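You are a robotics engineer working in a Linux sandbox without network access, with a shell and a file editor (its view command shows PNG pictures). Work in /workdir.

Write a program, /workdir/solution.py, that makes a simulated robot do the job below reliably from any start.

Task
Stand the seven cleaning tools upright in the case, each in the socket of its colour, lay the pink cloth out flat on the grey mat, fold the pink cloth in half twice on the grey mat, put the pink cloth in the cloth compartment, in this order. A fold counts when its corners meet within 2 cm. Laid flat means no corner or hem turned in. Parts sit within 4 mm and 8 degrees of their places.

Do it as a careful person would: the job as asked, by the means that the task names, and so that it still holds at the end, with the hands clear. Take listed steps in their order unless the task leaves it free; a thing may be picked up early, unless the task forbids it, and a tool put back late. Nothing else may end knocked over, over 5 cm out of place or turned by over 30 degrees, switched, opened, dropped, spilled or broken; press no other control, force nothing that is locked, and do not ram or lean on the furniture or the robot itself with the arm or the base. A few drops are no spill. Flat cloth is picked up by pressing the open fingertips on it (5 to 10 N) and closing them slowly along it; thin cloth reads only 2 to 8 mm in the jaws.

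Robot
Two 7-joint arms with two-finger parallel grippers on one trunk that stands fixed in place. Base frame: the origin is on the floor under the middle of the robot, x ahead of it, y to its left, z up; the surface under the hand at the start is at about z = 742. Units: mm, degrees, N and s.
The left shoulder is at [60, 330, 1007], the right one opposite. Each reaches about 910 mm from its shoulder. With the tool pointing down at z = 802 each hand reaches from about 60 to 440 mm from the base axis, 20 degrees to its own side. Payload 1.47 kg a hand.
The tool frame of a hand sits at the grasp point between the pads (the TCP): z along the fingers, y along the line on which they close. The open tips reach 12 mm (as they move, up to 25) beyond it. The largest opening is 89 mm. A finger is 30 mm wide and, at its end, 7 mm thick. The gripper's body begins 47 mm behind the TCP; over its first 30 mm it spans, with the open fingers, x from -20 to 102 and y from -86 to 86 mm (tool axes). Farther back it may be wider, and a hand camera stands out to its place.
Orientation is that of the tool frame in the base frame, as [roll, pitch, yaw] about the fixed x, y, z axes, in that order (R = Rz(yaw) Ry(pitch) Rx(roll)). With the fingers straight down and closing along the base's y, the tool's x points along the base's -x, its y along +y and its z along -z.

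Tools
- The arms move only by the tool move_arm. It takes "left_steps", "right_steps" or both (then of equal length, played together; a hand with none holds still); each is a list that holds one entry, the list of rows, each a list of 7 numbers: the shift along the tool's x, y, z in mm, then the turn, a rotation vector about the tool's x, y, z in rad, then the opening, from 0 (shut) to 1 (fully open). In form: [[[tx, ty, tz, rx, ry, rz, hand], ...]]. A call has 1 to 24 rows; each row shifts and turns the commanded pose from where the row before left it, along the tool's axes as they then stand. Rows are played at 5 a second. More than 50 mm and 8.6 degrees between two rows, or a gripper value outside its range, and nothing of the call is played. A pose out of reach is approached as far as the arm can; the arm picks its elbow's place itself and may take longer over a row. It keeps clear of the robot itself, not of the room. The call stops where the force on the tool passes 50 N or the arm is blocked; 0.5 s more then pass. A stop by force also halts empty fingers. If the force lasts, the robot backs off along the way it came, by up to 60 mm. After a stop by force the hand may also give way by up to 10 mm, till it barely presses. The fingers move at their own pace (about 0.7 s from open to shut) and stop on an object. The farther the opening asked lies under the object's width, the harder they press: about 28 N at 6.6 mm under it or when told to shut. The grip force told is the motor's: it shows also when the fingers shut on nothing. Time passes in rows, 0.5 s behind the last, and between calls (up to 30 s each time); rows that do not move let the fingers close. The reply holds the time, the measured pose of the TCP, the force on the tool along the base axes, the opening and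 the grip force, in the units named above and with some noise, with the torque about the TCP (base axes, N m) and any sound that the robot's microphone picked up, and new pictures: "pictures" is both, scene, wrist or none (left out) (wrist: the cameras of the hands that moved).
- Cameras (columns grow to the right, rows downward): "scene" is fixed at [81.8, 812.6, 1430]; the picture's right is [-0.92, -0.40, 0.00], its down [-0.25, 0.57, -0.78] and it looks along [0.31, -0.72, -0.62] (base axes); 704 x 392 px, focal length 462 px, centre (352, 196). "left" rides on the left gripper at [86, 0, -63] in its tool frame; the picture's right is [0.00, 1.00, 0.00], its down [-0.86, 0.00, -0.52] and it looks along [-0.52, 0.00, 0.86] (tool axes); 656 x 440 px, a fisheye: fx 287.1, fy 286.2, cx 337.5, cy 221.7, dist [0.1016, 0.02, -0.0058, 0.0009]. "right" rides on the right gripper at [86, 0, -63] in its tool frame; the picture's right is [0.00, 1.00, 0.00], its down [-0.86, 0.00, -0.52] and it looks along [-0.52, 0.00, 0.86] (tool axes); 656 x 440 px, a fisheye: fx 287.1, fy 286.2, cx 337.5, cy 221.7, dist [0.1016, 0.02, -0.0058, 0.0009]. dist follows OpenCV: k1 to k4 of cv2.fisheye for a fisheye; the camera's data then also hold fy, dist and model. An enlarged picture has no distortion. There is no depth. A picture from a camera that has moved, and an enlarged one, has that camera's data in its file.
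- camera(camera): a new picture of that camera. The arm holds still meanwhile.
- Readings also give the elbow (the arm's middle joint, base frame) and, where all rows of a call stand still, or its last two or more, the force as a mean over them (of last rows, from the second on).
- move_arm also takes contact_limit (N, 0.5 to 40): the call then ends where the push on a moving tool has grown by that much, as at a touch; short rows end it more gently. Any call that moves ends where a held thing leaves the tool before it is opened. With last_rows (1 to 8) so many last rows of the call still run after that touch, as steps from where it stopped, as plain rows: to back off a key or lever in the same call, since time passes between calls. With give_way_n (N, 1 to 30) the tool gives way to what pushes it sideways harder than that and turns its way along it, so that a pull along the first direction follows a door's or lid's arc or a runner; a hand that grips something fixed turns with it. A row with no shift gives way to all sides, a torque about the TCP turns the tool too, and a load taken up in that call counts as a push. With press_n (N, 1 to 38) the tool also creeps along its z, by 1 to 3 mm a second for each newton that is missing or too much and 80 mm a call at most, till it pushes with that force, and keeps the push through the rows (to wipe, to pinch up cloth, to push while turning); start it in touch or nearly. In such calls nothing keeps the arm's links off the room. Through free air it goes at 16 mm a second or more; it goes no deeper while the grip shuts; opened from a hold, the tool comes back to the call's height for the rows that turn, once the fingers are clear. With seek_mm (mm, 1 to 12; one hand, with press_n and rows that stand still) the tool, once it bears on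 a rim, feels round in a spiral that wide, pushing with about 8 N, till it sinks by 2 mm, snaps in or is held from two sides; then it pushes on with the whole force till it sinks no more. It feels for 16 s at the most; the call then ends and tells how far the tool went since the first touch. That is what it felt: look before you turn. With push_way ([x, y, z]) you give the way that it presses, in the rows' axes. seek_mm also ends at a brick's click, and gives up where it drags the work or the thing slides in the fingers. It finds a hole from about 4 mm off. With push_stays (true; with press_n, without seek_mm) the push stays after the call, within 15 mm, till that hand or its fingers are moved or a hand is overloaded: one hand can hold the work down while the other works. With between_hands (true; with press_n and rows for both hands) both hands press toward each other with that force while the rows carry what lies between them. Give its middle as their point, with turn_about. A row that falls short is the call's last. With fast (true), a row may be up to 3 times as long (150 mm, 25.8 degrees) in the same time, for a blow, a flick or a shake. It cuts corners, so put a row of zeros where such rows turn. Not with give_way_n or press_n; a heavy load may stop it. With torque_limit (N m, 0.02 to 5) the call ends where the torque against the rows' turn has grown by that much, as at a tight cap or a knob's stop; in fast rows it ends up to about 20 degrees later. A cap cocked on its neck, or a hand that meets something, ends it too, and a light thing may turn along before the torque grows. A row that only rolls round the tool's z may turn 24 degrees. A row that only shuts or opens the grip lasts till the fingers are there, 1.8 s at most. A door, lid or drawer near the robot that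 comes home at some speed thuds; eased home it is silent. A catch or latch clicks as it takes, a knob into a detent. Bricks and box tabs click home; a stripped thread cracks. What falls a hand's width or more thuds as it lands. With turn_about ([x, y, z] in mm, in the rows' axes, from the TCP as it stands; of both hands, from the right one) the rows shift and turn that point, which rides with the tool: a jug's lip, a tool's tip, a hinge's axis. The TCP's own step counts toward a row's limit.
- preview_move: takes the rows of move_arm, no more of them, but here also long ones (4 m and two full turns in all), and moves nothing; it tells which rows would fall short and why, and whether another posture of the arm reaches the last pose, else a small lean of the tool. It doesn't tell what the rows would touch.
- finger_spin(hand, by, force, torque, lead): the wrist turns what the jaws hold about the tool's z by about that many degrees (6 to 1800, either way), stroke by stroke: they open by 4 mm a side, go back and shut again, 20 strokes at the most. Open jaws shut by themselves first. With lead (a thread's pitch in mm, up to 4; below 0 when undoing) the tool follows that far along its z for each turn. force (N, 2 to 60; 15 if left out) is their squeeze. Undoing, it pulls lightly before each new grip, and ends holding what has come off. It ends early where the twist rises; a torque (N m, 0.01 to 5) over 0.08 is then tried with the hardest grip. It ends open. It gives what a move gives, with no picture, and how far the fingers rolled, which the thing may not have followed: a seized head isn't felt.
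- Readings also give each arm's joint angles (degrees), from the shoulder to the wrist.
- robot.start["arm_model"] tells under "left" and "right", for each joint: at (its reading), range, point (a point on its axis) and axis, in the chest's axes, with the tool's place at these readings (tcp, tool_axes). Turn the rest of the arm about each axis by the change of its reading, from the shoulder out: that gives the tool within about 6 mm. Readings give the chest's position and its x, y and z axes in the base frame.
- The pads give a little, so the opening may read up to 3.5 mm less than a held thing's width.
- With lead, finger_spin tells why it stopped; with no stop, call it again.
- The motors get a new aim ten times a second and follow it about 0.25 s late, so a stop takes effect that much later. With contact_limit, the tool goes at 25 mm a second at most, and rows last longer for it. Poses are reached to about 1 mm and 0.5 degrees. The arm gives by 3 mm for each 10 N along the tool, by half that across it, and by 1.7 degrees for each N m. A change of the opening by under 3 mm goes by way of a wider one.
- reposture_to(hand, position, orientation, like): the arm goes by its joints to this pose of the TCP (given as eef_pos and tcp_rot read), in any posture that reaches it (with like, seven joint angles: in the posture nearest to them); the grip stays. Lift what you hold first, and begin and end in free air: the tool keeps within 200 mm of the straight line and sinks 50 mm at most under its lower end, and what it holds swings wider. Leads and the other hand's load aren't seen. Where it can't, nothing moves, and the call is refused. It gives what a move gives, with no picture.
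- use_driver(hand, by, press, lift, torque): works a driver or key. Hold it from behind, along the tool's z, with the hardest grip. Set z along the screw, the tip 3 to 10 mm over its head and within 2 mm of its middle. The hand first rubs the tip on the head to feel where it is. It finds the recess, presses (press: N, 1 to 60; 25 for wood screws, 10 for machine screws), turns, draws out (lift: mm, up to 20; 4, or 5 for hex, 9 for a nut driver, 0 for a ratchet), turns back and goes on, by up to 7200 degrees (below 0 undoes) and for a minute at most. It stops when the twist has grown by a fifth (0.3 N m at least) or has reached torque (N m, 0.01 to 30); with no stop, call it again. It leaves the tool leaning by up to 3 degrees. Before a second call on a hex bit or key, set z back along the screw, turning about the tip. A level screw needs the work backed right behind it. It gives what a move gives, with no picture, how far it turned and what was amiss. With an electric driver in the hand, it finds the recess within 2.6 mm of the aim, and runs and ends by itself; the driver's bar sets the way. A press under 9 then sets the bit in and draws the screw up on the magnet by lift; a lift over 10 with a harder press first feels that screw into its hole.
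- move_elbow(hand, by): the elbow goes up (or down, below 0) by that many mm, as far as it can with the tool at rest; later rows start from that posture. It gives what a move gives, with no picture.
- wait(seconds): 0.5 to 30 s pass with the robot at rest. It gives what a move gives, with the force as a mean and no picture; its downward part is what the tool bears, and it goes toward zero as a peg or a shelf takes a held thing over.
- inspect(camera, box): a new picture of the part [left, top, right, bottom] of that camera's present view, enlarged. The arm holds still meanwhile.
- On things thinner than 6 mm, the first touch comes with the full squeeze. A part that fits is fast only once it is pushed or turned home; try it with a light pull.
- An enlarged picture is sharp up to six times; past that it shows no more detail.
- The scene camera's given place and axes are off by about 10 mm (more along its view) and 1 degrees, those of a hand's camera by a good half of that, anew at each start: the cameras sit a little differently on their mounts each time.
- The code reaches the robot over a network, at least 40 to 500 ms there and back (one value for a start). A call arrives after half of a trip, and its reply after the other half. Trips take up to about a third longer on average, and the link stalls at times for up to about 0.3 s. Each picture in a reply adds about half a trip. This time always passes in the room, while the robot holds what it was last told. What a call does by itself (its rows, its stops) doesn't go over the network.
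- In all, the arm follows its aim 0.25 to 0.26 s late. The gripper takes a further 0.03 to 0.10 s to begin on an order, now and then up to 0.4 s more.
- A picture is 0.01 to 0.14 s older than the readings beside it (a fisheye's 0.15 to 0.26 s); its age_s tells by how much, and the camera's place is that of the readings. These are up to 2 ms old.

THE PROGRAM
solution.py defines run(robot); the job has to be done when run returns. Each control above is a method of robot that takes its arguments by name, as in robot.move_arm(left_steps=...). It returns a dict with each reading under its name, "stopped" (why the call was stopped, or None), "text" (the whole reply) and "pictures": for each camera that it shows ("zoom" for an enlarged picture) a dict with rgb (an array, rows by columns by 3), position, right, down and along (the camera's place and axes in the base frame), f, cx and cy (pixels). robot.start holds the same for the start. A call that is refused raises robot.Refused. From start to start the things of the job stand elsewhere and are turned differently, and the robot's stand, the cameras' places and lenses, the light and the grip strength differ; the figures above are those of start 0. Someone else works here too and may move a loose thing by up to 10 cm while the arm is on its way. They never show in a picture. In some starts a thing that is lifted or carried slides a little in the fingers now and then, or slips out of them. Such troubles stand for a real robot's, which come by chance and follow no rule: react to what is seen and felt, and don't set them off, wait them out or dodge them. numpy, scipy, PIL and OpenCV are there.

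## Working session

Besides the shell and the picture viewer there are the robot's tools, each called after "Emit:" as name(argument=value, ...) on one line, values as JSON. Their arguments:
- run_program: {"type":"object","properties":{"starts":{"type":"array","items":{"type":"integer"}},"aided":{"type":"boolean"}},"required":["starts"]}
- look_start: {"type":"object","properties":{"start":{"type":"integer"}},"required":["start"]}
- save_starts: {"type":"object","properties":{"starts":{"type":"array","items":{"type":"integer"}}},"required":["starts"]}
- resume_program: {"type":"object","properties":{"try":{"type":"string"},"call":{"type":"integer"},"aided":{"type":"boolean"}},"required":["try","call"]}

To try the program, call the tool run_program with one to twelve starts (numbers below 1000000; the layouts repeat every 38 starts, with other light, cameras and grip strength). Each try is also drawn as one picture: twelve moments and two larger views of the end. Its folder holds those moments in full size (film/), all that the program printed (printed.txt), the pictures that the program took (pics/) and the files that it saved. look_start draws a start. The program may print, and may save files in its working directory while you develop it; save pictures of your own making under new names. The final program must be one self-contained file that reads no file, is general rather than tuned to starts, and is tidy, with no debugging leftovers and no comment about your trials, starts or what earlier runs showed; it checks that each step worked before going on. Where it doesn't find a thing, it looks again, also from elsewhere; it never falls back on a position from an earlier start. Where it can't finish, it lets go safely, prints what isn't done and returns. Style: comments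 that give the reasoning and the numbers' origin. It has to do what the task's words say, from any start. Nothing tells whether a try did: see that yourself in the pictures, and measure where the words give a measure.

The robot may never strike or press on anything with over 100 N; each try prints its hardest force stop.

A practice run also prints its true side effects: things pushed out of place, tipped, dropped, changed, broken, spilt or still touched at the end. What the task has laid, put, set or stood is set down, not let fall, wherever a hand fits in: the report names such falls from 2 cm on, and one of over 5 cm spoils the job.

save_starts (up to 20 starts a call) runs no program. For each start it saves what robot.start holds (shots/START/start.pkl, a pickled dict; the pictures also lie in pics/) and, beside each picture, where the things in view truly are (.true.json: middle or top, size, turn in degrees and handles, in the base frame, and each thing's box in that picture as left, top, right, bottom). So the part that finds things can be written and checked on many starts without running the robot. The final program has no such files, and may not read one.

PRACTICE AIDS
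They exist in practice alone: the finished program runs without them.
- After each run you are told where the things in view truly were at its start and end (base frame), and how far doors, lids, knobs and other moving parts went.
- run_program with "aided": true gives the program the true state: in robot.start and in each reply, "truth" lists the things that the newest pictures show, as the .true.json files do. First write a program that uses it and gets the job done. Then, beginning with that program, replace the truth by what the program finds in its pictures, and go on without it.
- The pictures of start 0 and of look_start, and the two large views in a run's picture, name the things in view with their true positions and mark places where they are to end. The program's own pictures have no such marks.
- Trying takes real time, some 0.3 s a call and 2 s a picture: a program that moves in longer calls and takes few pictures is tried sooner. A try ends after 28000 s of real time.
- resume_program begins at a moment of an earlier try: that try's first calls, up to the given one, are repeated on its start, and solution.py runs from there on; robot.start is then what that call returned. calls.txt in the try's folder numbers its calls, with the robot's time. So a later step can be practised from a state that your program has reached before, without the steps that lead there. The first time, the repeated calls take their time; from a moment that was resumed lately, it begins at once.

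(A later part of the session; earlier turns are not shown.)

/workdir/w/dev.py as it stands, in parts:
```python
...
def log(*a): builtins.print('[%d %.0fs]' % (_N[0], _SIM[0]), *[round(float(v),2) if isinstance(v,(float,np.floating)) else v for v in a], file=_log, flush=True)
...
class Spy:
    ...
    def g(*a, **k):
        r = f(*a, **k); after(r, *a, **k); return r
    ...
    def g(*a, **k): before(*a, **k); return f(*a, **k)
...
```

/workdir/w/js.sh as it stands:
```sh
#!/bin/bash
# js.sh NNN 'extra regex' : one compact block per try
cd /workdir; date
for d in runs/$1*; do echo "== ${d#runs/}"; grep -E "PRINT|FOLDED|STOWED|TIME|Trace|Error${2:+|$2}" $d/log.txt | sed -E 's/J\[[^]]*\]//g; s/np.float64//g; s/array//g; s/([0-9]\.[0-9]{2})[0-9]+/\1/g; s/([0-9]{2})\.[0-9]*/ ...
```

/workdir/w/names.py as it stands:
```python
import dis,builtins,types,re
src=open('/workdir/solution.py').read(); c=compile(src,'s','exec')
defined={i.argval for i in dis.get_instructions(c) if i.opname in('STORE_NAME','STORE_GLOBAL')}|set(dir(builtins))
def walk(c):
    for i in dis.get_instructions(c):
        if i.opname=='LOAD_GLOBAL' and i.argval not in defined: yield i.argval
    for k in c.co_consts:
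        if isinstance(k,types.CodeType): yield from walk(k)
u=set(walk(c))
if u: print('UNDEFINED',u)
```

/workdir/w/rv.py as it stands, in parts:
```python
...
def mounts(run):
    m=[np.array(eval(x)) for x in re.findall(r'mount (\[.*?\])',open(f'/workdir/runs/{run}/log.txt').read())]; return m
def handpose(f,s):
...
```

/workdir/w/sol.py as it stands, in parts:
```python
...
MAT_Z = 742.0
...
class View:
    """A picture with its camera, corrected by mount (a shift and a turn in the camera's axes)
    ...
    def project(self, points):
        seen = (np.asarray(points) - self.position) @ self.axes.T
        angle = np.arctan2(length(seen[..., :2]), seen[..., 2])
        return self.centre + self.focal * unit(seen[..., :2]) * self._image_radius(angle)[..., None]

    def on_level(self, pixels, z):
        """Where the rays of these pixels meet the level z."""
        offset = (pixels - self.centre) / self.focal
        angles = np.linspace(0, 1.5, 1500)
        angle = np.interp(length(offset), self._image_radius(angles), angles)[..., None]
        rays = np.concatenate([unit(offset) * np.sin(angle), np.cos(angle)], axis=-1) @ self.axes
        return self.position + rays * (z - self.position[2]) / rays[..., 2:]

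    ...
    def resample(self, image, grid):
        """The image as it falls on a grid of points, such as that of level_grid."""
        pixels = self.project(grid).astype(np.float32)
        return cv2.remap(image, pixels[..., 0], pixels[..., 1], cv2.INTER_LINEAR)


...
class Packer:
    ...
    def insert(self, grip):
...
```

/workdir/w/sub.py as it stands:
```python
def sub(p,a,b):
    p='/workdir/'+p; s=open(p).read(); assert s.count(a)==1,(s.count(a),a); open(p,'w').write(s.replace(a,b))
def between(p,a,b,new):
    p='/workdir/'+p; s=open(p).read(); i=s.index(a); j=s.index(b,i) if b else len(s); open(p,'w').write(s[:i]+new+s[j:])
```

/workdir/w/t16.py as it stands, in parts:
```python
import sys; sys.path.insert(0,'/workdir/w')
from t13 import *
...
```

```bash
cd /workdir; python3 w/fe.py 086; W=110 w/js.sh 086 '\] (ear|anchor|stowed)' | sed -E 's/(FOLDED max [0-9]+).*/\1/' | awk '/^==/{printf "\n%s ",$0; next}{printf "%s ",$0}'
```

```text
086_47 [12,12] g3.6 g3.7
086_48 [12,12] g2.9 g3.3
086_50 [12,11] g3.2 g3.4
086_52 [11,11] g3.2 g3.4
086_53 [11,11] g3.1 g3.0
086_56 [12,12] g3.4 g2.4
086_59 [11,11] g3.0 g2.5
086_61 [12,12] g3.4 g3.5
086_62 [12,12] g3.2 g3.3
086_70 [12,12] g3.3 g2.6
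086_92 [12,12] g3.3 g2.5
086_95 [12,12] g2.9 g3.2
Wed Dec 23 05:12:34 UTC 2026 
== 086_start47 [0] anchor R 1 [521 -40] [0] anchor R 1 [568 -207] 
== 086_start48 [0] Setback: the purple dropper bottle is not between the fingers [0] Setback: the purple dropper bottle has shifted too far in the fingers [0] Setback: the purple dropper bottle is not between the fingers [0] Setback: the purple dropper bottle is not between the fingers [0] Setback: the purple dropper bottle is not between the fingers [0] Setback: the purple dropper bottle is no longer where it was [0] Setback: the purple dropper bottle is not between the fingers [0] anchor R 1 [599 -87] 
== 086_start50 [0] anchor R 1 [521 -47] 
== 086_start52 [0] anchor R 1 [583 32] 
== 086_start53 [0] anchor R 1 [544 -45] 
== 086_start56 [0] anchor R -1 [500 -143] 
== 086_start59 [0] anchor R -1 [518 -207] [0] ear 7.95 [405 -273] 2 [0] ear 10 [666 -3.4] 2 [0] ear 10 [666 -1.7] 1 
== 086_start61 [0] anchor R 1 [558 -77] 
== 086_start62 [0] anchor R 1 [621 -35] 
== 086_start70 [0] Setback: stopped in row 21 (L hand): the force on the tool passed its limit at 50 N (the readings are from [0] anchor R 1 [606 2.9] [0] anchor R 1 [568 34] [0] anchor R 1 [494 -78] [0] anchor R 1 [651 -77] [0] anchor L -1 [761 65] [0] anchor L -1 [558 -104] [0] ear 8.32 [710 105] 2 [0] ear 6.04 [706 105] 1 
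== 086_start92 [0] anchor R 1 [669 -224] [0] anchor R 1 [481 -225] [0] ear 7.36 [506 -125] 2 
== 086_start95 [0] Setback: stopped in row 13 (L hand): the held thing L the tool; the commanded pose is now the measured one [0] anchor R 1 [507 -15] 
```

```bash
cd /workdir; cat w/hooks.py; cat w/build.sh; ls w/dev* ; cat w/dev*.py | head -60; nproc; uptime
```

```text
def keep(v,h,tag='p',**k):
    pickle.dump(dict(pic={k: x for k, x in v.picture.items() if k != 'rgb'}, png=cv2.imencode('.png', v.picture['rgb'])[1], position=v.position, axes=v.axes, white=v.white, tip=h.tip, yaw=h.pose.yaw, truth=ctruth(), **k), open(tag+'%04d.pkl' % _N[0], 'wb')); shot(v,tag)
_LAST=[None]; _HOLD=[None]; _BOOK=[None]
def rel(site,name,goal,hands=None):
    if hands:
        T=np.array([h.tip for h in hands]); sceneshot(site, np.r_[T+[100,100,30],T-[100,100,-30],at_height(T+[100,100,0],742),at_height(T-[100,100,0],742)])
    else: site.rig.robot.camera(camera='scene')
    C=ctruth(); log(name,'max',max(cspread()[0],default=0),np.c_[goal.to_local(C),C[:,2]-742].round().astype(int).tolist(),'top',TRUTH['pink cloth']['top_z']-742)
_pre(Handler,'lay',lambda s,hold,g,path:path==PACKET_PATH and (_HOLD.__setitem__(0,(hold,g)),rel(s.site,'hang',hold.frame,list(hold.poses))))
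_hook(Handler,'lay',lambda r,s,hold,g,path:path==FOLD_PATH and rel(s.site,'ONCE',g))
_hook(Folder,'fold_once',lambda r,s,o:rel(s.site,'FOLDED',s.site.mat))
_hook(Folder,'scoop',lambda r,s,p:(rel(s.site,'scooped %.1f'%s.rig.right.gap,s.site.mat),shot(s.rig.right.look())))
_hook(Folder,'fold_again',lambda r,s,o:rel(s.site,'FOLDED',s.site.mat))
_hook(Folder,'tuck_in',lambda r,s:log('STOWED',r,cspread(),(s.site.case.to_local(ctruth())-COMPARTMENT_AT).round().tolist()))
def tipshot(h): pass
def _limit(s,*a):
    if _SIM[0]>LIMIT: raise TimeoutError
_pre(Folder,'spread',_limit); _pre(Folder,'draw_out',_limit)
LIMIT=9999
_hook(Folder,'pat',lambda r,s,h,fr,*a:a or rel(s.site,'PATTED',s.site.mat))
def _hang(s,hold,g,path):
    if path==PACKET_PATH: s.rig.settle(); keep(s.rig.left.look(),s.rig.left,'h')
_pre(Handler,'lay',_hang)
#!/bin/bash
# build.sh            -> final solution.py ; build.sh dev [files] -> with logging hooks
cd /workdir; cat src/*.py > w/sol.py
if [ -z "$1" ]; then cp w/sol.py solution.py; else shift; cat w/sol.py w/dev.py "$@" > solution.py; fi
python3 w/names.py
(cd /tmp; python3 -c "import runpy; runpy.run_path(\"/workdir/solution.py\")")
w/dev.py
# ---- development hooks (not part of the final program)
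import builtins, time as _time, traceback, pickle, json as _json
np.set_printoptions(precision=1, suppress=True, linewidth=250)
_log = open('log.txt', 'w'); TRUTH = {}; _N = [0]; _T0 = _time.time(); _SIM=[0]
def log(*a): builtins.print('[%d %.0fs]' % (_N[0], _SIM[0]), *[round(float(v),2) if isinstance(v,(float,np.floating)) else v for v in a], file=_log, flush=True)
def print(*a, **k): log('PRINT', *a)
class Spy:
    def __init__(s, robot):
        s._r = robot; s.Refused = robot.Refused; s.start = dict(robot.start); s._note(robot.start)
        if s.start.get('time_s') != 0.0:
            s.start = dict(s.wait(seconds=0.5)); s.start['pictures'] = {c: s.camera(camera=c)['pictures'][c] for c in ('left', 'right')}
    def _note(s, r):
        for t in r.get('truth') or []: TRUTH[t['name']] = t
        _SIM[0] = r.get('time_s', _SIM[0])
    def __getattr__(s, name):
        def call(**kw):
            t = _time.time(); r = getattr(s._r, name)(**kw); _N[0] += 1; s._note(r)
            if name in ('move_arm', 'reposture_to', 'move_elbow'):
                hs = [h for h in ('left', 'right') if h + '_steps' in kw or kw.get('hand') == h]
                log('  .', name[-5:], len(kw.get(hs[0] + '_steps', [[]])[0]), {k: v for k, v in kw.items() if 'steps' not in k and name == 'move_arm'} or '', '%.0fr' % (_time.time() - t),
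                    *['%s %s F%s%s g%.1f/%.0f J%s' % (h[0].upper(), np.array(r[h + '_eef_pos']), np.array(r[h + '_force']), ' M%s rot%s' % (np.rint(100 * np.array(r[h + '_moment']) @ Rotation.from_euler('xyz', r[h + '_tcp_rot'], degrees=True).as_matrix()).astype(int), np.degrees(np.arcsin(Rotation.from_euler('xyz', r[h + '_tcp_rot'], degrees=True).as_matrix()[2, :2]))) if 'press_n' in kw else '', r[h + '_finger_gap'], r[h + '_grasp_force'], np.round(r[h + '_joint angles']).astype(int)) for h in hs], r['text'].split('time_s')[0].strip()[:260].replace('\n', ' '), (r['stopped'] or '')[:110])
            return r
        return call
def ctruth():
    t = TRUTH.get('pink cloth'); return np.array(t['own_corners']) if t else np.zeros((0, 3))
_seen = Outline.seen.__func__
def _draw(o):
    view, middle, half, z, n, C = o._dev; pitch = half / 250
    im = view.resample(view.rgb, level_grid(middle, half, z, pitch)); im = np.ascontiguousarray((255 * np.clip(im / 255,0,1) ** .75).astype('u1').transpose(1, 0, 2)[::-1, ::-1, ::-1])
    px = lambda p: tuple(np.rint(250 - (np.array(p)[:2] - middle[:2])[::-1] / pitch).astype(int).tolist())
    for p, h in zip(o.points[::8], o.heights[::8]):
        if h > 3: cv2.circle(im, px(p), 2, (255, 100, 0) if h < 11 else (0, 0, 255), -1)
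    for i, c in enumerate(C):
        p = px(view.on_level(view.project(c), z)); cv2.circle(im, p, 7, (0, 255, 255), 1); cv2.putText(im, str(i) + ('^%d' % (c[2] - 742) if c[2] > 746 else ''), (p[0] - 20, p[1] - 9), 0, .7, (0, 255, 255), 2)
    for c in o.corners:
        if c.promise > .03: cv2.circle(im, px(c.at), 2, (0, 255, 0), -1); cv2.putText(im, '%d' % (100 * c.promise), px(c.at + 25 * pitch * c.sides.sum(0)), 0, .7, (0, 255, 0), 2)
    del o.__dict__['corners']
    for p in getattr(o, '_marks', []):
        for y in (-27, 27): cv2.line(im, px(p.to_base([-15, y, 24])), px(p.to_base([15, y, 24])), (255, 255, 255), 2)
    cv2.imwrite('%s%04d.png' % ('o' if half > 150 else 'c', n), im)
def _seen2(cls, view, middle, half, z=MAT_Z):
    o = _seen(cls, view, middle, half, z)
    if half > 400 or o is None: return o
    o._dev = view, middle, half, z, _N[0], ctruth(); _draw(o)
    pickle.dump(dict(pic={k: v for k, v in view.picture.items() if k != 'rgb'}, png=cv2.imencode('.png', view.picture['rgb'])[1], position=view.position, axes=view.axes, middle=middle, half=half, z=z, truth=ctruth(), open=TRUTH.get('pink cloth', {}).get('lies_open')), open('o%04d.pkl' % _N[0], 'wb'))
    if half > 150: log('outline area', o.share, 'open', TRUTH.get('pink cloth', {}).get('lies_open'), 'top', TRUTH.get('pink cloth', {}).get('top_z'), 'truth', ctruth().astype(int).tolist())
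    return o
Outline.seen = classmethod(_seen2)
_fit_mount = fit_mount
def fit_mount(s, c, d):
    r = _fit_mount(s, c, d); log('mount', np.round(r[0], 2).tolist(), r[1].middle, r[1].turn, 'err', np.round(r[2], 2).tolist(), [len(x[1]) for x in s]); return r
def _hook(obj, name, after):
    f = getattr(obj, name) if not isinstance(obj, dict) else obj[name]
    def g(*a, **k):
        r = f(*a, **k); after(r, *a, **k); return r
    if isinstance(obj, dict): obj[name] = g
    else: setattr(obj, name, g)
def terr(t): return None if t is None else str((t.at(t.kind.height / 2) - TRUTH[t.kind.name]["centre"]) if t.kind.name in TRUTH else t.foot) + ("" if t.upright else "LYING" + str(t.axis))
_hook(Site, 'spot_tool', lambda r, s, k, v, *a: a or log('  spot', k.name, len(v), terr(r)))
_hook(Site, 'follow_case', lambda r, s, v: log('  case', r, len(ring_middles(v, s.case)), s.case.middle, s.case.turn))
2
 05:12:48 up 13:47,  0 users,  load average: 0.00, 0.00, 0.03
```

```bash
cd /workdir; sed -n '58,200p' w/dev.py; echo ----; cat w/exp3.py; echo ---; ls -t w/exp*.py | head; grep -l 'Spy' w/*.py; ls runs/081_start38 | grep -v 'png\|pkl'; tail -5 runs/081_start38/*.py
```

```text
def terr(t): return None if t is None else str((t.at(t.kind.height / 2) - TRUTH[t.kind.name]["centre"]) if t.kind.name in TRUTH else t.foot) + ("" if t.upright else "LYING" + str(t.axis))
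_hook(Site, 'spot_tool', lambda r, s, k, v, *a: a or log('  spot', k.name, len(v), terr(r)))
_hook(Site, 'follow_case', lambda r, s, v: log('  case', r, len(ring_middles(v, s.case)), s.case.middle, s.case.turn))
_hook(globals(), 'refit_tool', lambda r, v, t: log('  refit', t.kind.name, r and r.foot - t.foot, terr(r)))
_hook(globals(), 'refit_held', lambda r, v, t, p: log('  held', t.kind.name, r and (r.foot - t.foot) @ p.axes))
_hook(Packer, 'choose_grip', lambda g, s, t: None)

def _pre(obj, name, before):
    f = getattr(obj, name)
    def g(*a, **k): before(*a, **k); return f(*a, **k)
    setattr(obj, name, g)
_pre(Packer, 'take', lambda s, g, p: log('grip', g.kind.name, g.hand.name[0], g.tilt))
def shot(v, tag='t'): cv2.imwrite('%s%04d.png' % (tag, _N[0]), np.asarray(v.picture['rgb'])[..., ::-1])
def tipshot(hand): hand.rig.settle(); shot(hand.look_closely(hand.pose.to_base(TIP + np.array([[0, -55, -30], [30, 75, 45]]))))
def sceneshot(site, pts):
    rig=site.rig
    if not hasattr(site,'sv'): site.sv=View(rig.robot.camera(camera='scene')['pictures']['scene'],np.zeros(6))
    p=np.clip(site.sv.project(pts),0,site.sv.size-1); shot(View(rig.robot.inspect(camera='scene',box=[int(v) for v in (*p.min(0),*p.max(0))])['pictures']['zoom'],np.zeros(6)),'s')
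def _after_pinch(r, s, poses, *a, **k):
    for h in poses:
        tipshot(h); log('pinched', h.name[0], h.gap, 'corner', min((h.pose.to_local(c) - TIP for c in ctruth()), key=length, default=None))
def _mark(s, hold, o, *a):
    o._marks = list(hold.poses.values()); hasattr(o, '_dev') and _draw(o)
def cspread():
    C = ctruth(); return sorted(int(length(a - b)) for a, b in itertools.combinations(C, 2) if length(a - b) < 120), (C[:, 2] - 742).tolist()
_hook(Handler, 'pinch', _after_pinch)
_pre(Handler, 'hover', _mark)
_hook(Outline, 'measure_heights', lambda r, o, *a: hasattr(o, '_dev') and _draw(o))
_hook(Handler, 'stretch', lambda r, s, h, *a: log('taut', *[length(np.subtract(*(p.to_base(TIP) for p in x.poses.values()))) for x in (h, r)]))
def stage(site, name, hands=None, pic=False):
    rig = site.rig; hands = hands or rig.hands
    if pic:
        T = np.array([h.tip for h in hands]); sceneshot(site, np.r_[T + [120, 120, 20], T - [120, 120, -20], at_height(T + [120, 120, 0], 742), at_height(T - [120, 120, 0], 742)])
    else: rig.robot.camera(camera='scene')
    C = ctruth(); log('STAGE', name, cspread()[0], 'top', TRUTH['pink cloth']['top_z'] - 742, *[h.name[0] + str(length(C - h.tip).astype(int)) for h in hands], (C - [0, 0, 742]).astype(int).tolist())
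----
Packer.step=lambda s: (s.site.tools or s.site.find_tools() or s.site.tools.update({k:s.site.socket(k) for k in KINDS if 0})) or True
_run=run
def run(robot):
    try: _run(Spy(robot))
    except TimeoutError: log('TIME')
    except Exception: log(traceback.format_exc())
LIMIT=440
---
w/exp4.py
w/exp25.py
w/exp26.py
w/exp24.py
w/exp23.py
w/exp22.py
w/exp21.py
w/exp20.py
w/exp3.py
w/exp15.py
w/dev.py
w/exp1.py
w/exp2.py
w/exp26.py
w/exp3.py
w/res.py
calls.txt
film
log.txt
pics
printed.txt
solution.py
def run(robot):
    try: _run(Spy(robot))
    except TimeoutError: log('TIME')
    except Exception: log(traceback.format_exc())
LIMIT=800
```

```bash
cd /workdir; cat > w/exp4.py <<'E'
_run=run
def run(robot):
    try: _run(Spy(robot))
    except TimeoutError: log('TIME')
    except Exception: log(traceback.format_exc())
LIMIT=900
E
python3 - <<'E'
import sys; sys.path.insert(0,'/workdir/w')
from sub import sub
sub('w/dev.py',"        r = f(*a, **k); after(r, *a, **k); return r","        r = f(*a, **k); _safe(after, r, *a, **k); return r")
sub('w/dev.py',"def g(*a, **k): before(*a, **k); return f(*a, **k)","def g(*a, **k): _safe(before, *a, **k); return f(*a, **k)")
sub('w/dev.py',"def _hook(obj, name, after):","""def _safe(f, *a, **k):
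    try: f(*a, **k)
    except TimeoutError: raise
    except Exception as e: log('HOOKFAIL', repr(e))
def _hook(obj, name, after):""")
E
for s in 53 92 47 59 70; do echo == $s; grep -E 'flat\?|\] (pull|ear|anchor|fold|PRINT|end|apex)' runs/086_start$s/log.txt | cut -c5-110 | tail -$([ $s = 70 ] && echo 60 || echo 7); done; cat w/fe.py
```

```text
== 53
s] flat? 0.85 [260.6 241.2 266.3 247.4] [ 5.4  1.  16.3  4.2]
s] end [ 474.8 -167. ] [ 735.5 -189.6] (np.float64(0.07235634311752617), np.float64(0.894483340678471)) 0.
s] end [737.2  49. ] [487.   70.1] (np.float64(0.4920687619145908), np.float64(0.05670101614210279)) 0.9
s] flat? 0.83 [224.4 281.4 232.  273.2] [2.  1.6 8.5 0.4]
s] pull 0 110.0 108.99 [10, -10]
s] flat? 1.02 [277.5 275.1 277.4 279.4] [0.3 5.  1.9 0.1]
s] fold [-52.  -76.5] 180 1 [11, 11] 9.0
== 92
s] pull 270 30.73 112.56 [-10]
s] flat? 1.0 [271.4 281.9 270.7 279.2] [ 4.6  4.5  2.  14.7]
s] pull 360 24.88 114.58 [10, -10]
s] flat? 1.03 [278.6 280.  277.7 279.2] [ 1.7  4.2  1.2 11.2]
s] ear 7.36 [ 506.3 -125.6] 2
s] flat? 1.03 [278.5 279.7 277.8 279.6] [1.6 4.2 0.9 3.2]
s] fold [-88.  -76.5] 0 1 [12, 12] 30.0
== 47
s] apex -1 3.25 204.29 [194.  97.] 0.24
s] flat? 0.88 [278.4 276.8 256.4 228.2] [ 1.6 10.4  8.9 10.5]
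s] pull 180 85.87 113.41 [10, -10]
s] flat? 0.99 [278.7 277.8 272.9 269.7] [1.7 3.9 3.2 9.8]
s] pull 270 44.43 108.23 [10, -12]
s] flat? 1.01 [272.9 280.7 276.9 277.1] [0.8 3.9 2.8 3.8]
s] fold [-52.  -76.5] 180 1 [12, 12] 6.0
== 59
s] flat? 1.01 [271.7 274.9 276.5 280.4] [ 7.4  0.2 10.1  0.2]
s] ear 7.95 [ 405.7 -273.6] 2
s] ear 10.53 [666.4  -3.4] 2
s] flat? 1.01 [271.1 275.3 277.5 280. ] [ 2.5  0.2 10.2  0.2]
s] ear 10.52 [666.5  -1.7] 1
s] flat? 1.0 [271.8 274.2 275.9 280.6] [2.4 0.4 8.9 0.2]
s] fold [-52.  -76.5] 180 1 [11, 11] 15.0
== 70
s] PRINT Setback: stopped in row 21 (left hand): the force on the tool passed its limit at 50 N (the readi
s] flat? 0.26 [198.5 151.9  79.9 173.6] [14.2 27.3  0.4 14.7]
s] anchor right 1 [606.5   2.9]
s] apex 1 2.86 207.88 [188.5 269. ] 0.34
s] apex -1 2.86 207.88 [188.5 269. ] 0.04
s] flat? 0.42 [163.9 306.4 202.9  98.3] [17.   8.8  3.7 16.6]
s] anchor right 1 [568.7  34.4]
s] apex 1 17.12 272.7 [204.  89.] 0.25
s] apex -1 17.12 272.7 [204.  89.] 0.28
s] flat? 0.36 [203.  139.9 119.  343.4] [10.6  0.6  0.5 30.3]
s] end [355.8  37.1] [ 365.9 -242.5] (np.float64(1.402335653580401), np.float64(1.3542522611682046)) 0.0
s] anchor right 1 [494.4 -78.2]
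s] flat? 0.41 [207.9 106.6 146.4 292.9] [14.4 13.9  8.5  2. ]
s] anchor right 1 [651.6 -77. ]
s] apex 1 10.41 211.65 [141. 170.] 0.12
s] apex -1 10.41 211.65 [141. 170.] 0.5
s] flat? 0.3 [122.4 235.9 113.6 180.2] [43.7 14.   1.5 14.9]
s] end [ 553.4 -143.7] [360.8  26.2] (np.float64(0.9868252426949803), np.float64(1.220741466060907)) 0.71
s] flat? 0.43 [247.7  82.5 237.7 264.2] [25.8  2.6 14.6 20.6]
s] anchor left -1 [761.7  65. ]
s] apex -1 1.05 245.03 [ 39. 239.] 0.43
s] apex 1 5.08 159.5 [115.  120.5] 0.08
s] apex -1 5.08 159.5 [115.  120.5] 0.06
s] flat? 0.52 [228.3 167.6 190.4 210.7] [1.2 4.8 4.3 1.9]
s] anchor left -1 [ 558.6 -104.4]
s] apex 1 1.19 233.95 [243. 184.] 0.05
s] apex -1 1.19 233.95 [243. 184.] 0.09
s] flat? 0.84 [236.4 268.5 228.4 276. ] [2.8 4.4 3.4 3. ]
s] pull -180 110.0 99.5 [10, -10]
s] flat? 1.01 [276.5 279.  276.7 273.4] [2.2 1.9 7.9 3.1]
s] ear 8.32 [710.8 105.2] 2
s] flat? 1.01 [276.8 279.3 276.8 273.5] [ 2.3  1.9 11.3  3.1]
s] ear 6.04 [706.6 105.8] 1
s] flat? 1.01 [276.9 278.9 276.5 273.7] [2.2 1.8 6.  3.2]
s] fold [-52.  -76.5] 180 1 [12, 12] 6.0
import sys,re,glob,numpy as np,itertools
for d in sorted(sum([glob.glob(f'/workdir/runs/{a}_*') for a in sys.argv[1:]],[])):
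    out='';on=False
    for l in open(d+'/log.txt'):
        t=l.split('] ',1)[-1].strip()
        if t.startswith('fold ['): on=True; out+='\n'+d.split('/')[-1].replace('start','')+' '+re.search(r'\[[-\d, ]+\]',t[6:]).group().replace(' ','')
        if not on: continue
        if t.startswith('pinched'): out+=' g'+t.split()[2]
        if t.startswith(('ONCE','FOLDED')):
            C=np.array(eval(re.search(r'\[\[.*\]\]',t).group()))
            P=[(a,b) if a[2]>=b[2] else (b,a) for a,b in itertools.combinations(C,2) if np.linalg.norm(a-b)<120]
            if t[0]=='O': out+=' o%s'%t.split()[2]
            elif len(P)<=2: out+=' F1:%s '%t.split()[2]+''.join(str((a-b).tolist()).replace(' ','') for a,b in sorted(P,key=lambda p:-p[0][1]))
            else:
                C=C[np.argsort(C[:,2],kind='stable')]; out+=' F2:%s '%t.split()[2]+str((C[1:]-C[0]).tolist()).replace(' ','')
        if t.startswith('folded?'):
            a=[np.array(x.split(),float) for x in re.findall(r'\[(.*?)\]',t)]; out+=' s%s m%d'%(str(np.sort(a[0]).round().astype(int).tolist()).replace(' ',''),a[1].max())
        if t.startswith(('stow ','anchor')): on=False
    print(out,end='')
print()
```

```bash
cd /workdir; for d in runs/077_* runs/081_*; do grep -E 'folded\? 1|FOLDED' $d/log.txt | grep -B1 'folded? 1' | grep -v '^--' | sed -E 's/^\[[0-9]+ [0-9]+s\] //; s/top.*//' | paste - - | sed "s#^#${d:5} #" | tr -s ' ' ; done
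```

```text
077_start40 FOLDED max 3 [[-162, -214, -5], [-163, 64, 1], [-162, 62, 3], [-161, -212, -3]] 	folded? 1 [123.9 274.6 126.7 276. ] [5.5 0.4 0.4 3.4]
077_start41 FOLDED max 12 [[-166, -209, -8], [-160, 65, 1], [-160, 60, 3], [-155, -212, -4]] 	folded? 1 [130.1 277.1 124.9 276.9] [9.8 3.1 0.6 2.6]
077_start43 FOLDED max 10 [[-158, -212, -13], [-159, 60, 1], [-156, 63, 1], [-153, -209, -4]] 	folded? 1 [125.5 269.3 127.4 274.2] [8.9 3. 0.8 6.3]
077_start55 FOLDED max 20 [[-172, 60, 1], [-155, 54, 11], [-162, -212, -11], [-160, -214, -13]] 	folded? 1 [123.9 278.6 143.6 269.4] [8.1 1.1 5. 4.2]
077_start58 FOLDED max 7 [[-159, 64, 1], [-161, 64, 8], [-161, -213, -6], [-156, -211, -9]] 	folded? 1 [126.2 284.1 127.3 279.1] [7.2 5.7 1.1 1.3]
077_start60 FOLDED max 6 [[-161, -214, -7], [-163, 60, 1], [-163, 63, 6], [-158, -210, -3]] 	folded? 1 [126.3 278.7 126.2 272.7] [4.4 2.6 1.2 2.2]
077_start71 FOLDED max 17 [[-159, 58, 2], [-155, -217, 4], [-152, -218, -13], [-162, 54, 1]] 	folded? 1 [125. 272.3 141.8 273.9] [7.3 3.8 2.5 7. ]
077_start74 FOLDED max 19 [[-155, 68, 1], [-145, -200, 0], [-156, -215, 7], [-159, 60, 1]] 	folded? 1 [139.1 272.2 138.8 287.2] [2.4 1. 2.5 9.2]
081_start38 FOLDED max 14 [[-103, 60, 1], [-100, 51, 12], [-102, -215, -9], [-104, -209, -15]] 	folded? 1 [132.9 273.6 141.2 274. ] [9.6 7. 1.7 4.3]
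081_start39 FOLDED max 5 [[-161, -210, -13], [-162, 63, 1], [-160, 62, 3], [-158, -209, -8]] 	folded? 1 [143.2 270.9 123. 276.9] [12.4 5.6 0.8 3.6]
081_start42 FOLDED max 12 [[-161, 61, 7], [-159, -208, 10], [-164, -214, 0], [-158, 62, 1]] 	folded? 1 [126.3 278.7 126.4 275. ] [3.6 3.7 1.5 2.9]
081_start44 FOLDED max 11 [[-120, -213, -15], [-123, 59, 1], [-114, 66, 1], [-119, -208, -6]] 	folded? 1 [125.7 276.1 123.5 277.4] [8. 2.8 1.6 8.3]
081_start46 FOLDED max 12 [[-162, -214, -2], [-160, 62, 1], [-157, 64, 5], [-153, -206, -1]] 	folded? 1 [125.4 270.4 127.3 272.9] [5.9 1.5 0.3 5.2]
081_start51 FOLDED max 21 [[-103, 62, 4], [-100, -212, 5], [-88, -220, -11], [-103, 53, 2]] 	folded? 1 [131.7 279.6 125.8 274.9] [ 2.5 10.3 0.2 2.4]
081_start55 FOLDED max 27 [[-175, 55, 1], [-151, 57, 14], [-161, -211, -10], [-160, -215, -16]] 	folded? 1 [126.1 287. 135.9 265.8] [ 8.1 11.5 2.2 6.6]
081_start60 FOLDED max 8 [[-162, -213, -9], [-160, 58, 1], [-160, 64, 6], [-161, -207, -3]] 	folded? 1 [124.4 278.4 126.1 273.1] [4.5 2.4 1.2 2.8]
081_start73 FOLDED max 13 [[-169, -210, -6], [-160, 67, 1], [-156, 60, 3], [-156, -209, -7]] 	folded? 1 [128. 270.1 125.6 279.6] [8.1 0.9 1.1 3.2]
```

```bash
cd /workdir; ls runs/086_start53/*.png; ls runs/086_start53/pics/*.png | tail -8; ls runs/086_start92/pics/*.png | tail -8; cat w/mont.py
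```

```text
runs/086_start53/film.png
runs/086_start53/o0000.png
runs/086_start53/pics/461_right.png
runs/086_start53/pics/480_right.png
runs/086_start53/pics/481_zoom.png
runs/086_start53/pics/488_right.png
runs/086_start53/pics/498_right.png
runs/086_start53/pics/499_zoom.png
runs/086_start53/pics/505_right.png
runs/086_start53/pics/516_scene.png
runs/086_start92/pics/453_right.png
runs/086_start92/pics/464_right.png
runs/086_start92/pics/465_zoom.png
runs/086_start92/pics/469_right.png
runs/086_start92/pics/480_right.png
runs/086_start92/pics/481_zoom.png
runs/086_start92/pics/488_right.png
runs/086_start92/pics/498_scene.png
"""mont.py cols width spec...   spec = file | rundir:kind:slice (kind may be empty); writes w/a.png"""
import sys,glob,os
from PIL import Image, ImageDraw
def mont(files,out,cols=3,w=656,hmax=None):
    ims=[Image.open(f).convert('RGB') for f in files]
    hmax=hmax or w
    def fit(im):
        k=min(w/im.size[0],hmax/im.size[1]); return im.resize((int(im.size[0]*k),int(im.size[1]*k)),Image.LANCZOS)
    ims=[fit(i) for i in ims]
    rows=[ims[i:i+cols] for i in range(0,len(ims),cols)]
    H=[max(i.size[1] for i in r) for r in rows]
    M=Image.new('RGB',(max(sum(i.size[0] for i in r) for r in rows),sum(H)));d=ImageDraw.Draw(M)
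    for i,im in enumerate(ims):
        x,y=sum(j.size[0] for j in rows[i//cols][:i%cols]),sum(H[:i//cols]); M.paste(im,(x,y)); d.text((x+3,y+3),files[i].replace('pics/','').replace('runs/','')[:-4],fill=(255,255,0))
    M.save(out)
def expand(s):
    if ':' not in s: return [s]
    d,k,sl=s.split(':',2)
    fs=sorted(f for f in glob.glob(f'runs/{d}/pics/*{k}.png') if '/000_' not in f)
    if ',' in sl or (sl and ':' not in sl): return [fs[int(i)] for i in sl.split(',') if i]
    return fs[slice(*[int(v) if v else None for v in sl.split(':')])] if sl else fs
if __name__=='__main__':
    if os.path.exists('w/a.png'): os.remove('w/a.png')
    mont([f for s in sys.argv[3:] for f in expand(s)],'w/a.png',int(sys.argv[1]),int(sys.argv[2]))
```

```bash
cd /workdir; python3 w/mont.py 2 656 runs/086_start53/pics/499_zoom.png runs/086_start53/pics/505_right.png runs/086_start92/pics/481_zoom.png runs/086_start92/pics/488_right.png; tail -14 runs/086_start53/calls.txt | cut -c1-200; cat src/50_clothsee.py
```

```text
450 785.3 s move_arm
451 789.9 s move_arm
452 791.1 s wait
453 791.4 s camera
454 793.0 s move_arm
455 794.1 s move_arm
456 796.4 s move_arm
457 806.1 s move_arm
458 807.6 s move_arm
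459 812.4 s move_arm
460 813.9 s move_arm
461 819.4 s move_arm
462 820.4 s move_arm
463 820.6 s camera
# ------------------------------------------------------------------------------------------
# Seeing the cloth
# ------------------------------------------------------------------------------------------
OUTLINE_PITCH = 0.5
# A pinch leaves a crease. From this far off a corner on, the cloth's weight flattens it again;
# nearer, the corner would stay turned up.
OFF_CORNER = 46.0


def pinkness(view):
    """Above 0 on the cloth. Red exceeds green there by a fifth of their sum or more, in light
    and in shade; unlike on the red and the purple tool, blue lies between the two."""
    red, green, blue = cv2.split(cv2.GaussianBlur(view.rgb, (0, 0), 0.7))
    excess = red - green
    return np.minimum.reduce([excess - 0.13 * (red + green) - 3,
                              4 * (blue - green - 0.06 * excess), 2 * (red - blue) + 0.3 * excess])


@dataclass
class Corner:
    """A sharp, jutting point of the cloth's outline."""
    along: float            # how far round the outline it is
    at: np.ndarray
    sides: np.ndarray       # unit vectors away from the point, forward and back along the outline
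    runs: np.ndarray        # how far the outline keeps about straight along each of them
    blunt: float            # how far the outline stays behind the point where the sides meet
    height: float

    @property
    def angle(self):
        return np.degrees(np.arccos(np.clip(self.sides[0] @ self.sides[1], -1, 1)))

    @property
    def promise(self):
        """From 0 to 1: how much this looks like one of the cloth's own corners, lying free.
        Those are sharp and square with straight hems, where a fold is rounded and raised."""
        return (np.exp(-((self.angle - 88) / 25) ** 2 - (self.blunt / 1.6) ** 2 - (self.height / 8) ** 2)
                * np.sqrt(np.prod(np.clip(self.runs / 45, 0, 1))))


class Outline:
    """The cloth's outline, anticlockwise, as it falls on the level z that the cloth lies on."""

    def __init__(self, points, z=MAT_Z):
        self.points, self.z = points, z
        self.heights = np.zeros(len(points))
        self.share = cv2.contourArea(points.astype(np.float32)) / CLOTH_SIZE ** 2
        self.middle = (points.min(axis=0) + points.max(axis=0)) / 2

    @classmethod
    def seen(cls, view, middle, half, z=MAT_Z):
        """The outline of the largest pink patch within half of middle, or None."""
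        pitch = max(OUTLINE_PITCH, half / 600)
        grid = level_grid(middle, half, z, pitch)
        pink = view.resample(pinkness(view), grid) > 0
        contours, _ = cv2.findContours(pink.astype(np.uint8), cv2.RETR_EXTERNAL, cv2.CHAIN_APPROX_NONE)
        contour = max(contours, key=cv2.contourArea, default=None)
        if contour is None or cv2.contourArea(contour) * pitch ** 2 < 0.05 * CLOTH_SIZE ** 2:
            return None
        if cv2.contourArea(contour, oriented=True) < 0:
            contour = contour[::-1]
        points = gaussian_filter1d(grid[contour[:, 0, 1], contour[:, 0, 0], :2], 1.0, axis=0, mode="wrap")
        way = np.r_[0, np.cumsum(length(np.diff(points, axis=0)))]
        even = np.arange(0, way[-1], OUTLINE_PITCH)
        return cls(np.stack([np.interp(even, way, column) for column in points.T], axis=1), z)

    def grown(self, margin):
        """The outline's points, that much further out, on its level."""
        forward = unit(np.roll(self.points, -6, axis=0) - np.roll(self.points, 6, axis=0))
        return at_height(self.points + margin * forward[:, ::-1] * [1, -1], self.z)

    def measure_heights(self, view, others):
        """Each point of the outline lies somewhere on its ray in the view that it came from:
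        no lower than where that ray first runs over pink in all the other views."""
        levels = np.arange(0.0, 41.0, 2.0)
        feet = self.grown(-1.5)
        rays = (view.position - feet) / (view.position[2] - self.z)
        points = feet + levels[:, None, None] * rays
        pink = np.all([(other.sample(pinkness(other), points) > 0) | ~other.shows(points) for other in others], axis=0)
        pink[-1] = True
        self.heights = levels[np.argmax(pink, axis=0)]

    def still_in(self, view):
        """Whether all the pink in a later view can belong to a cloth within this outline."""
        grid = level_grid(self.middle, 260, self.z, 4.0)
        pink = grid[view.resample(pinkness(view), grid) > 0]
        polygon = self.points[::8].astype(np.float32)
        # A heap is up to 60 mm high, so each ray is followed that far up.
        rays = (view.position - pink) / (view.position[2] - self.z)
        within = [any(cv2.pointPolygonTest(polygon, tuple((foot + height * ray)[:2]), True) > -8
                      for height in (0, 20, 40, 60)) for foot, ray in zip(pink[::7], rays[::7])]
        return len(within) > 10 and np.mean(within) > 0.93

    def _indices(self, along, start, stop):
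        steps = (along + np.arange(start, stop, np.sign(stop - start) * OUTLINE_PITCH)) / OUTLINE_PITCH
        return np.rint(steps).astype(int) % len(self.points)

    def _stretch(self, along, start, stop):
        """The outline from start to stop mm beyond a point on it (negative: before it)."""
        return self.points[self._indices(along, start, stop)]

    def corners_at(self, scale):
        """The outline's corners, best first, each judged by the stretch from a half to twice
        that far off on either side."""
        reach = int(scale / OUTLINE_PITCH)
        chords = (np.roll(self.points, -reach, axis=0) - self.points) @ [1, 1j]
        bend = np.degrees(np.angle(chords * np.roll(chords, reach).conj()))
        corners = []
        for index in np.flatnonzero((bend > 35) & (bend == maximum_filter1d(bend, 2 * reach, mode="wrap"))):
            along, anchors, sides, runs = index * OUTLINE_PITCH, [], [], []
            for way in (1, -1):
                far = self._stretch(along, way * scale / 2, way * 330)
                first, _, last = thirds = far[:reach // 2 * 3].reshape(3, -1, 2).mean(axis=1)
                # A hem may curve gently; it has ended where it has swerved by 30 degrees.
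                swerved = unit(far[reach:] - far[:-reach]) @ unit(last - first) < np.cos(np.radians(30))
                anchors.append(thirds.mean(axis=0))
                sides.append(unit(last - first))
                runs.append(scale + OUTLINE_PITCH * np.argmax(np.r_[swerved, True]))
            meet = anchors[0] + sides[0] * np.linalg.lstsq(np.c_[sides[0], -sides[1]], anchors[1] - anchors[0], rcond=None)[0][0]
            corners.append(Corner(along, self.points[index], np.array(sides), np.array(runs),
                                  length(self._stretch(along, -0.8 * scale, 0.8 * scale) - meet).min(),
                                  np.percentile(self.heights[self._indices(along, -14, 14)], 70)))
        return sorted(corners, key=lambda corner: -corner.promise)

    @cached_property
    def corners(self):
        return self.corners_at(5)

    @cached_property
    def broad_corners(self):
        """Those that are about square as a whole, whatever has become of their tips."""
        return [corner for corner in self.corners_at(24) if 50 < corner.angle < 125]

    def edge(self, along):
        """The frame at a point of the outline whose x points inward, and how unfit the edge is
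        there to be pinched: 0 where it is straight and on the ground, 1 where that is doubtful."""
        piece = self._stretch(along, -22, 22)
        frame = Frame(piece[22:-22].mean(axis=0), bearing(piece[-1] - piece[0]) + 90)
        return frame, np.ptp(frame.to_local(piece)[:, 0]) / 10 + self.heights[self._indices(along, -22, 22)].mean() / 12

    def off_corners(self, edge):
        return all(length(corner.at - edge.middle) > OFF_CORNER - 8 for corner in self.corners if corner.promise > 0.4)

    def hems(self):
        """Each pair of corners that a whole, fairly straight hem could join, in the outline's order."""
        for first, second in itertools.permutations(self.corners, 2):
            way = (second.along - first.along) % (len(self.points) * OUTLINE_PITCH)
            chord = length(second.at - first.at)
            if chord > CLOTH_SIZE - 25 and way < min(chord + 15, CLOTH_SIZE + 25):
                yield first, second

    @cached_property
    def quad(self):
        """The four corners, anticlockwise, in which lines along the sides of a flat or folded
        cloth meet."""
        box = cv2.boxPoints(cv2.minAreaRect(self.points.astype(np.float32)))
        quad = box[np.argsort([bearing(point - box.mean(axis=0)) for point in box])].astype(float)
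        for _ in range(2):
            normals, distances = [], []
            for start, end in zip(quad, np.roll(quad, -1, axis=0)):
                side = Frame((start + end) / 2, bearing(end - start))
                along, inward = side.to_local(self.points).T
                near = (np.abs(along) < 0.4 * length(end - start)) & (inward < side.to_local(self.middle)[1] / 2)
                slope, offset = np.polyfit(along[near], inward[near], 1) if near.sum() > 20 else (0, 0)
                normals.append(toward(side.turn + np.degrees(np.arctan(slope)) + 90))
                distances.append(normals[-1] @ side.to_base((0, offset)))
            quad = np.array([np.linalg.solve([normals[k - 1], normals[k]], [distances[k - 1], distances[k]])
                             for k in range(4)])
        return quad

    @property
    def sides(self):
        """The lengths of the quad's sides; side k runs from its corner k to the next."""
        return length(np.roll(self.quad, -1, axis=0) - self.quad)

    @property
    def missing(self):
        """How far the cloth stays behind each corner of the quad."""
        return cKDTree(self.points).query(self.quad)[0]

    def mid_side(self, k):
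        """The frame on the outline half way along a side of the quad, its x pointing across.
        What a hem lacks in length has gone into ridges, which show as kinks in the outline."""
        middles = (self.quad + np.roll(self.quad, -1, axis=0)) / 2
        frame = Frame(middles[k % 4], bearing(middles[(k + 2) % 4] - middles[k % 4]))
        inward, along = frame.to_local(self.points).T
        start, end = along[inward < 25].min(), along[inward < 25].max()
        stations = np.linspace(start + 20, end - 20, 35)
        edge = np.array([inward[np.abs(along - station) < 1].min() for station in stations])
        kinks = np.abs(np.diff(edge) - np.median(np.diff(edge))) ** 3 + 0.01
        lacking = np.clip(CLOTH_SIZE + 5 - (end - start), 0, 16) * (end - start > 1.5 * HALF)
        shift = lacking / 2 * np.average(np.repeat([-1, 1], 17), weights=kinks)
        return Frame(frame.to_base((edge[13:22].mean(), stations[17] + shift)), frame.turn)

    def side_before(self, turn):
        """The side of the quad from which the cloth extends with about that bearing."""
        return int(np.argmin((self.quad + np.roll(self.quad, -1, axis=0)) @ toward(turn)))
```

View /workdir/w/a.png

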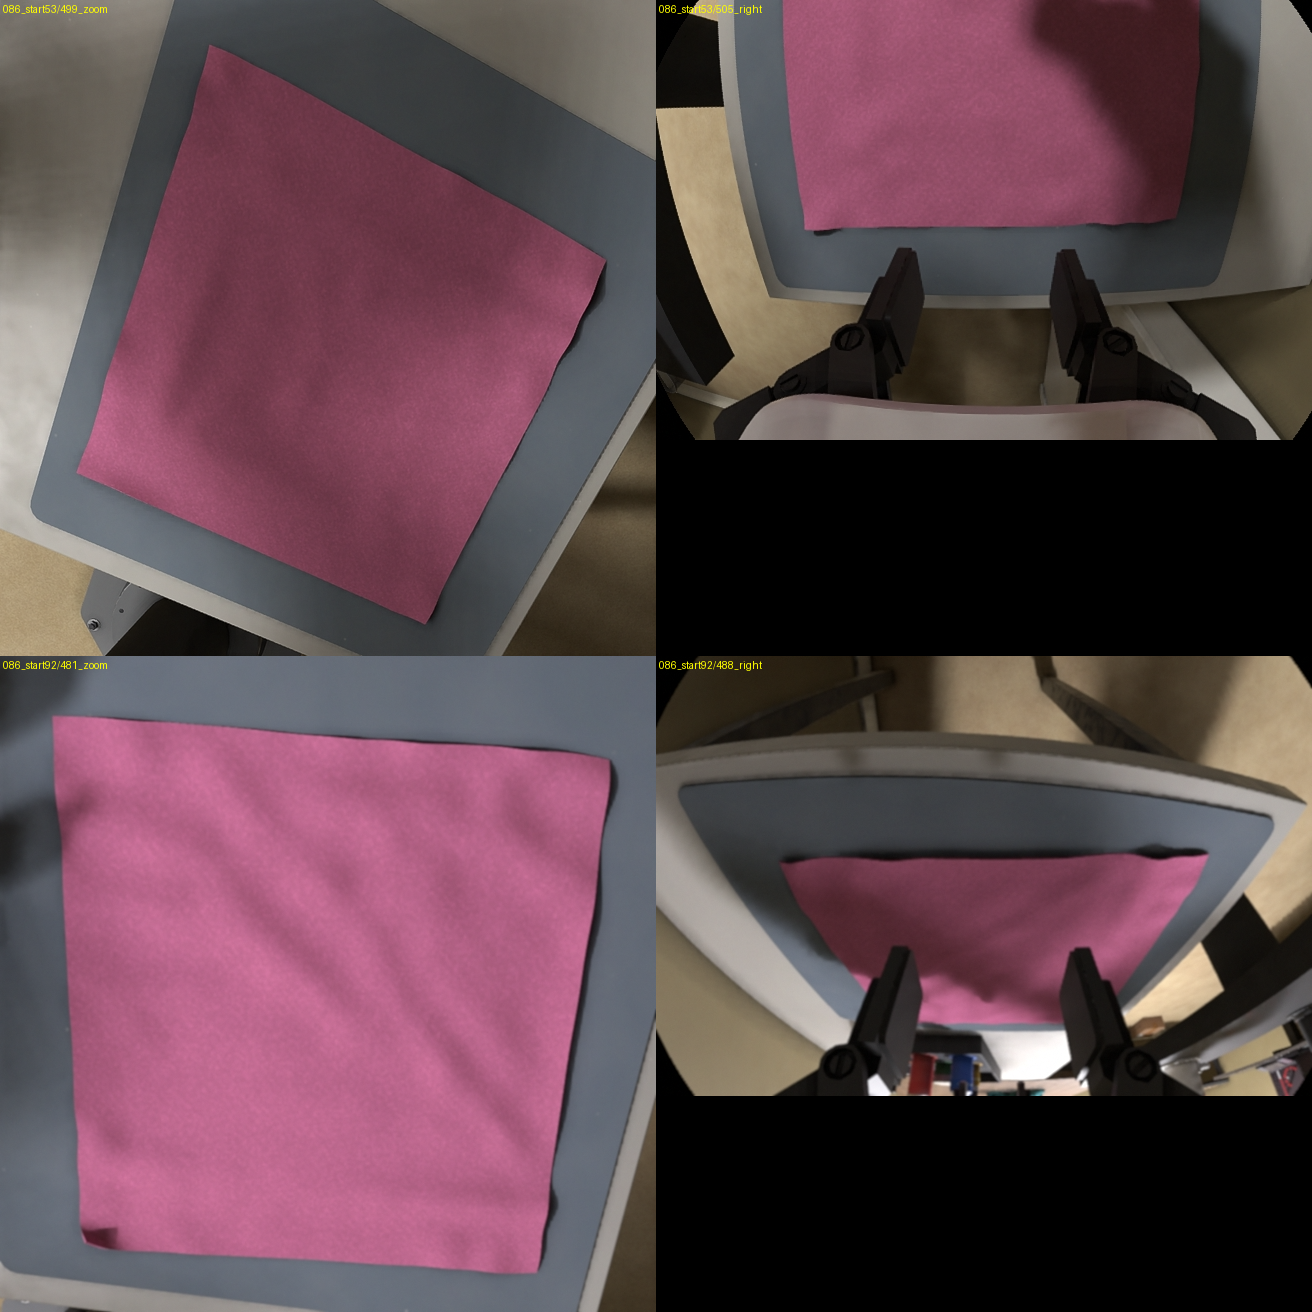

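```bash
cd /workdir; cat > w/t20.py <<'E'
import sys,re,pickle,cv2,numpy as np
sys.path.insert(0,'/workdir/w')
from sol import *
def load(f):
    d=pickle.load(open(f,'rb')); p=dict(d['pic']); p['rgb']=cv2.imdecode(d['png'],1); v=View(p,np.zeros(6)); v.position,v.axes=d['position'],d['axes']; return v,d
def halfpics(run):
    for l in open(f'/workdir/runs/{run}/log.txt'):
        m=re.match(r'\[(\d+) \d+s\] folded\? (\d)',l)
        if m: yield int(m.group(2)),f'/workdir/runs/{run}/o{int(m.group(1)):04d}.pkl'
if __name__=='__main__':
    ims=[]
    for r in sys.argv[1:]:
        for n,f in halfpics(r):
            if n==1:
                v,d=load(f); C=d['truth']; m=np.r_[C[:,0].mean()+25,C[:,1].mean()]
                g=np.stack(np.meshgrid(m[0]+np.arange(50,-50,-.3),m[1]+np.arange(160,-160,-.3),[MAT_Z],indexing='ij'),-1)[:,:,0]
                im=v.resample(v.rgb,g); im=np.clip(im*200/np.percentile(im[...,0],80),0,255).astype('u1')[...,::-1].copy()
                for c in C:
                    q=v.on_level(v.project(c),MAT_Z); cv2.circle(im,(int((m[1]+160-q[1])/.3),int((m[0]+50-q[0])/.3)),2,(0,255,255),-1)
                cv2.putText(im,r,(400,320),0,.6,(0,255,0),1); ims.append(im)
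    cv2.imwrite('/workdir/w/a.png',np.vstack(ims))
E
python3 w/t20.py 081_start55 081_start51 077_start74 081_start44
```

```text
(no output)
```

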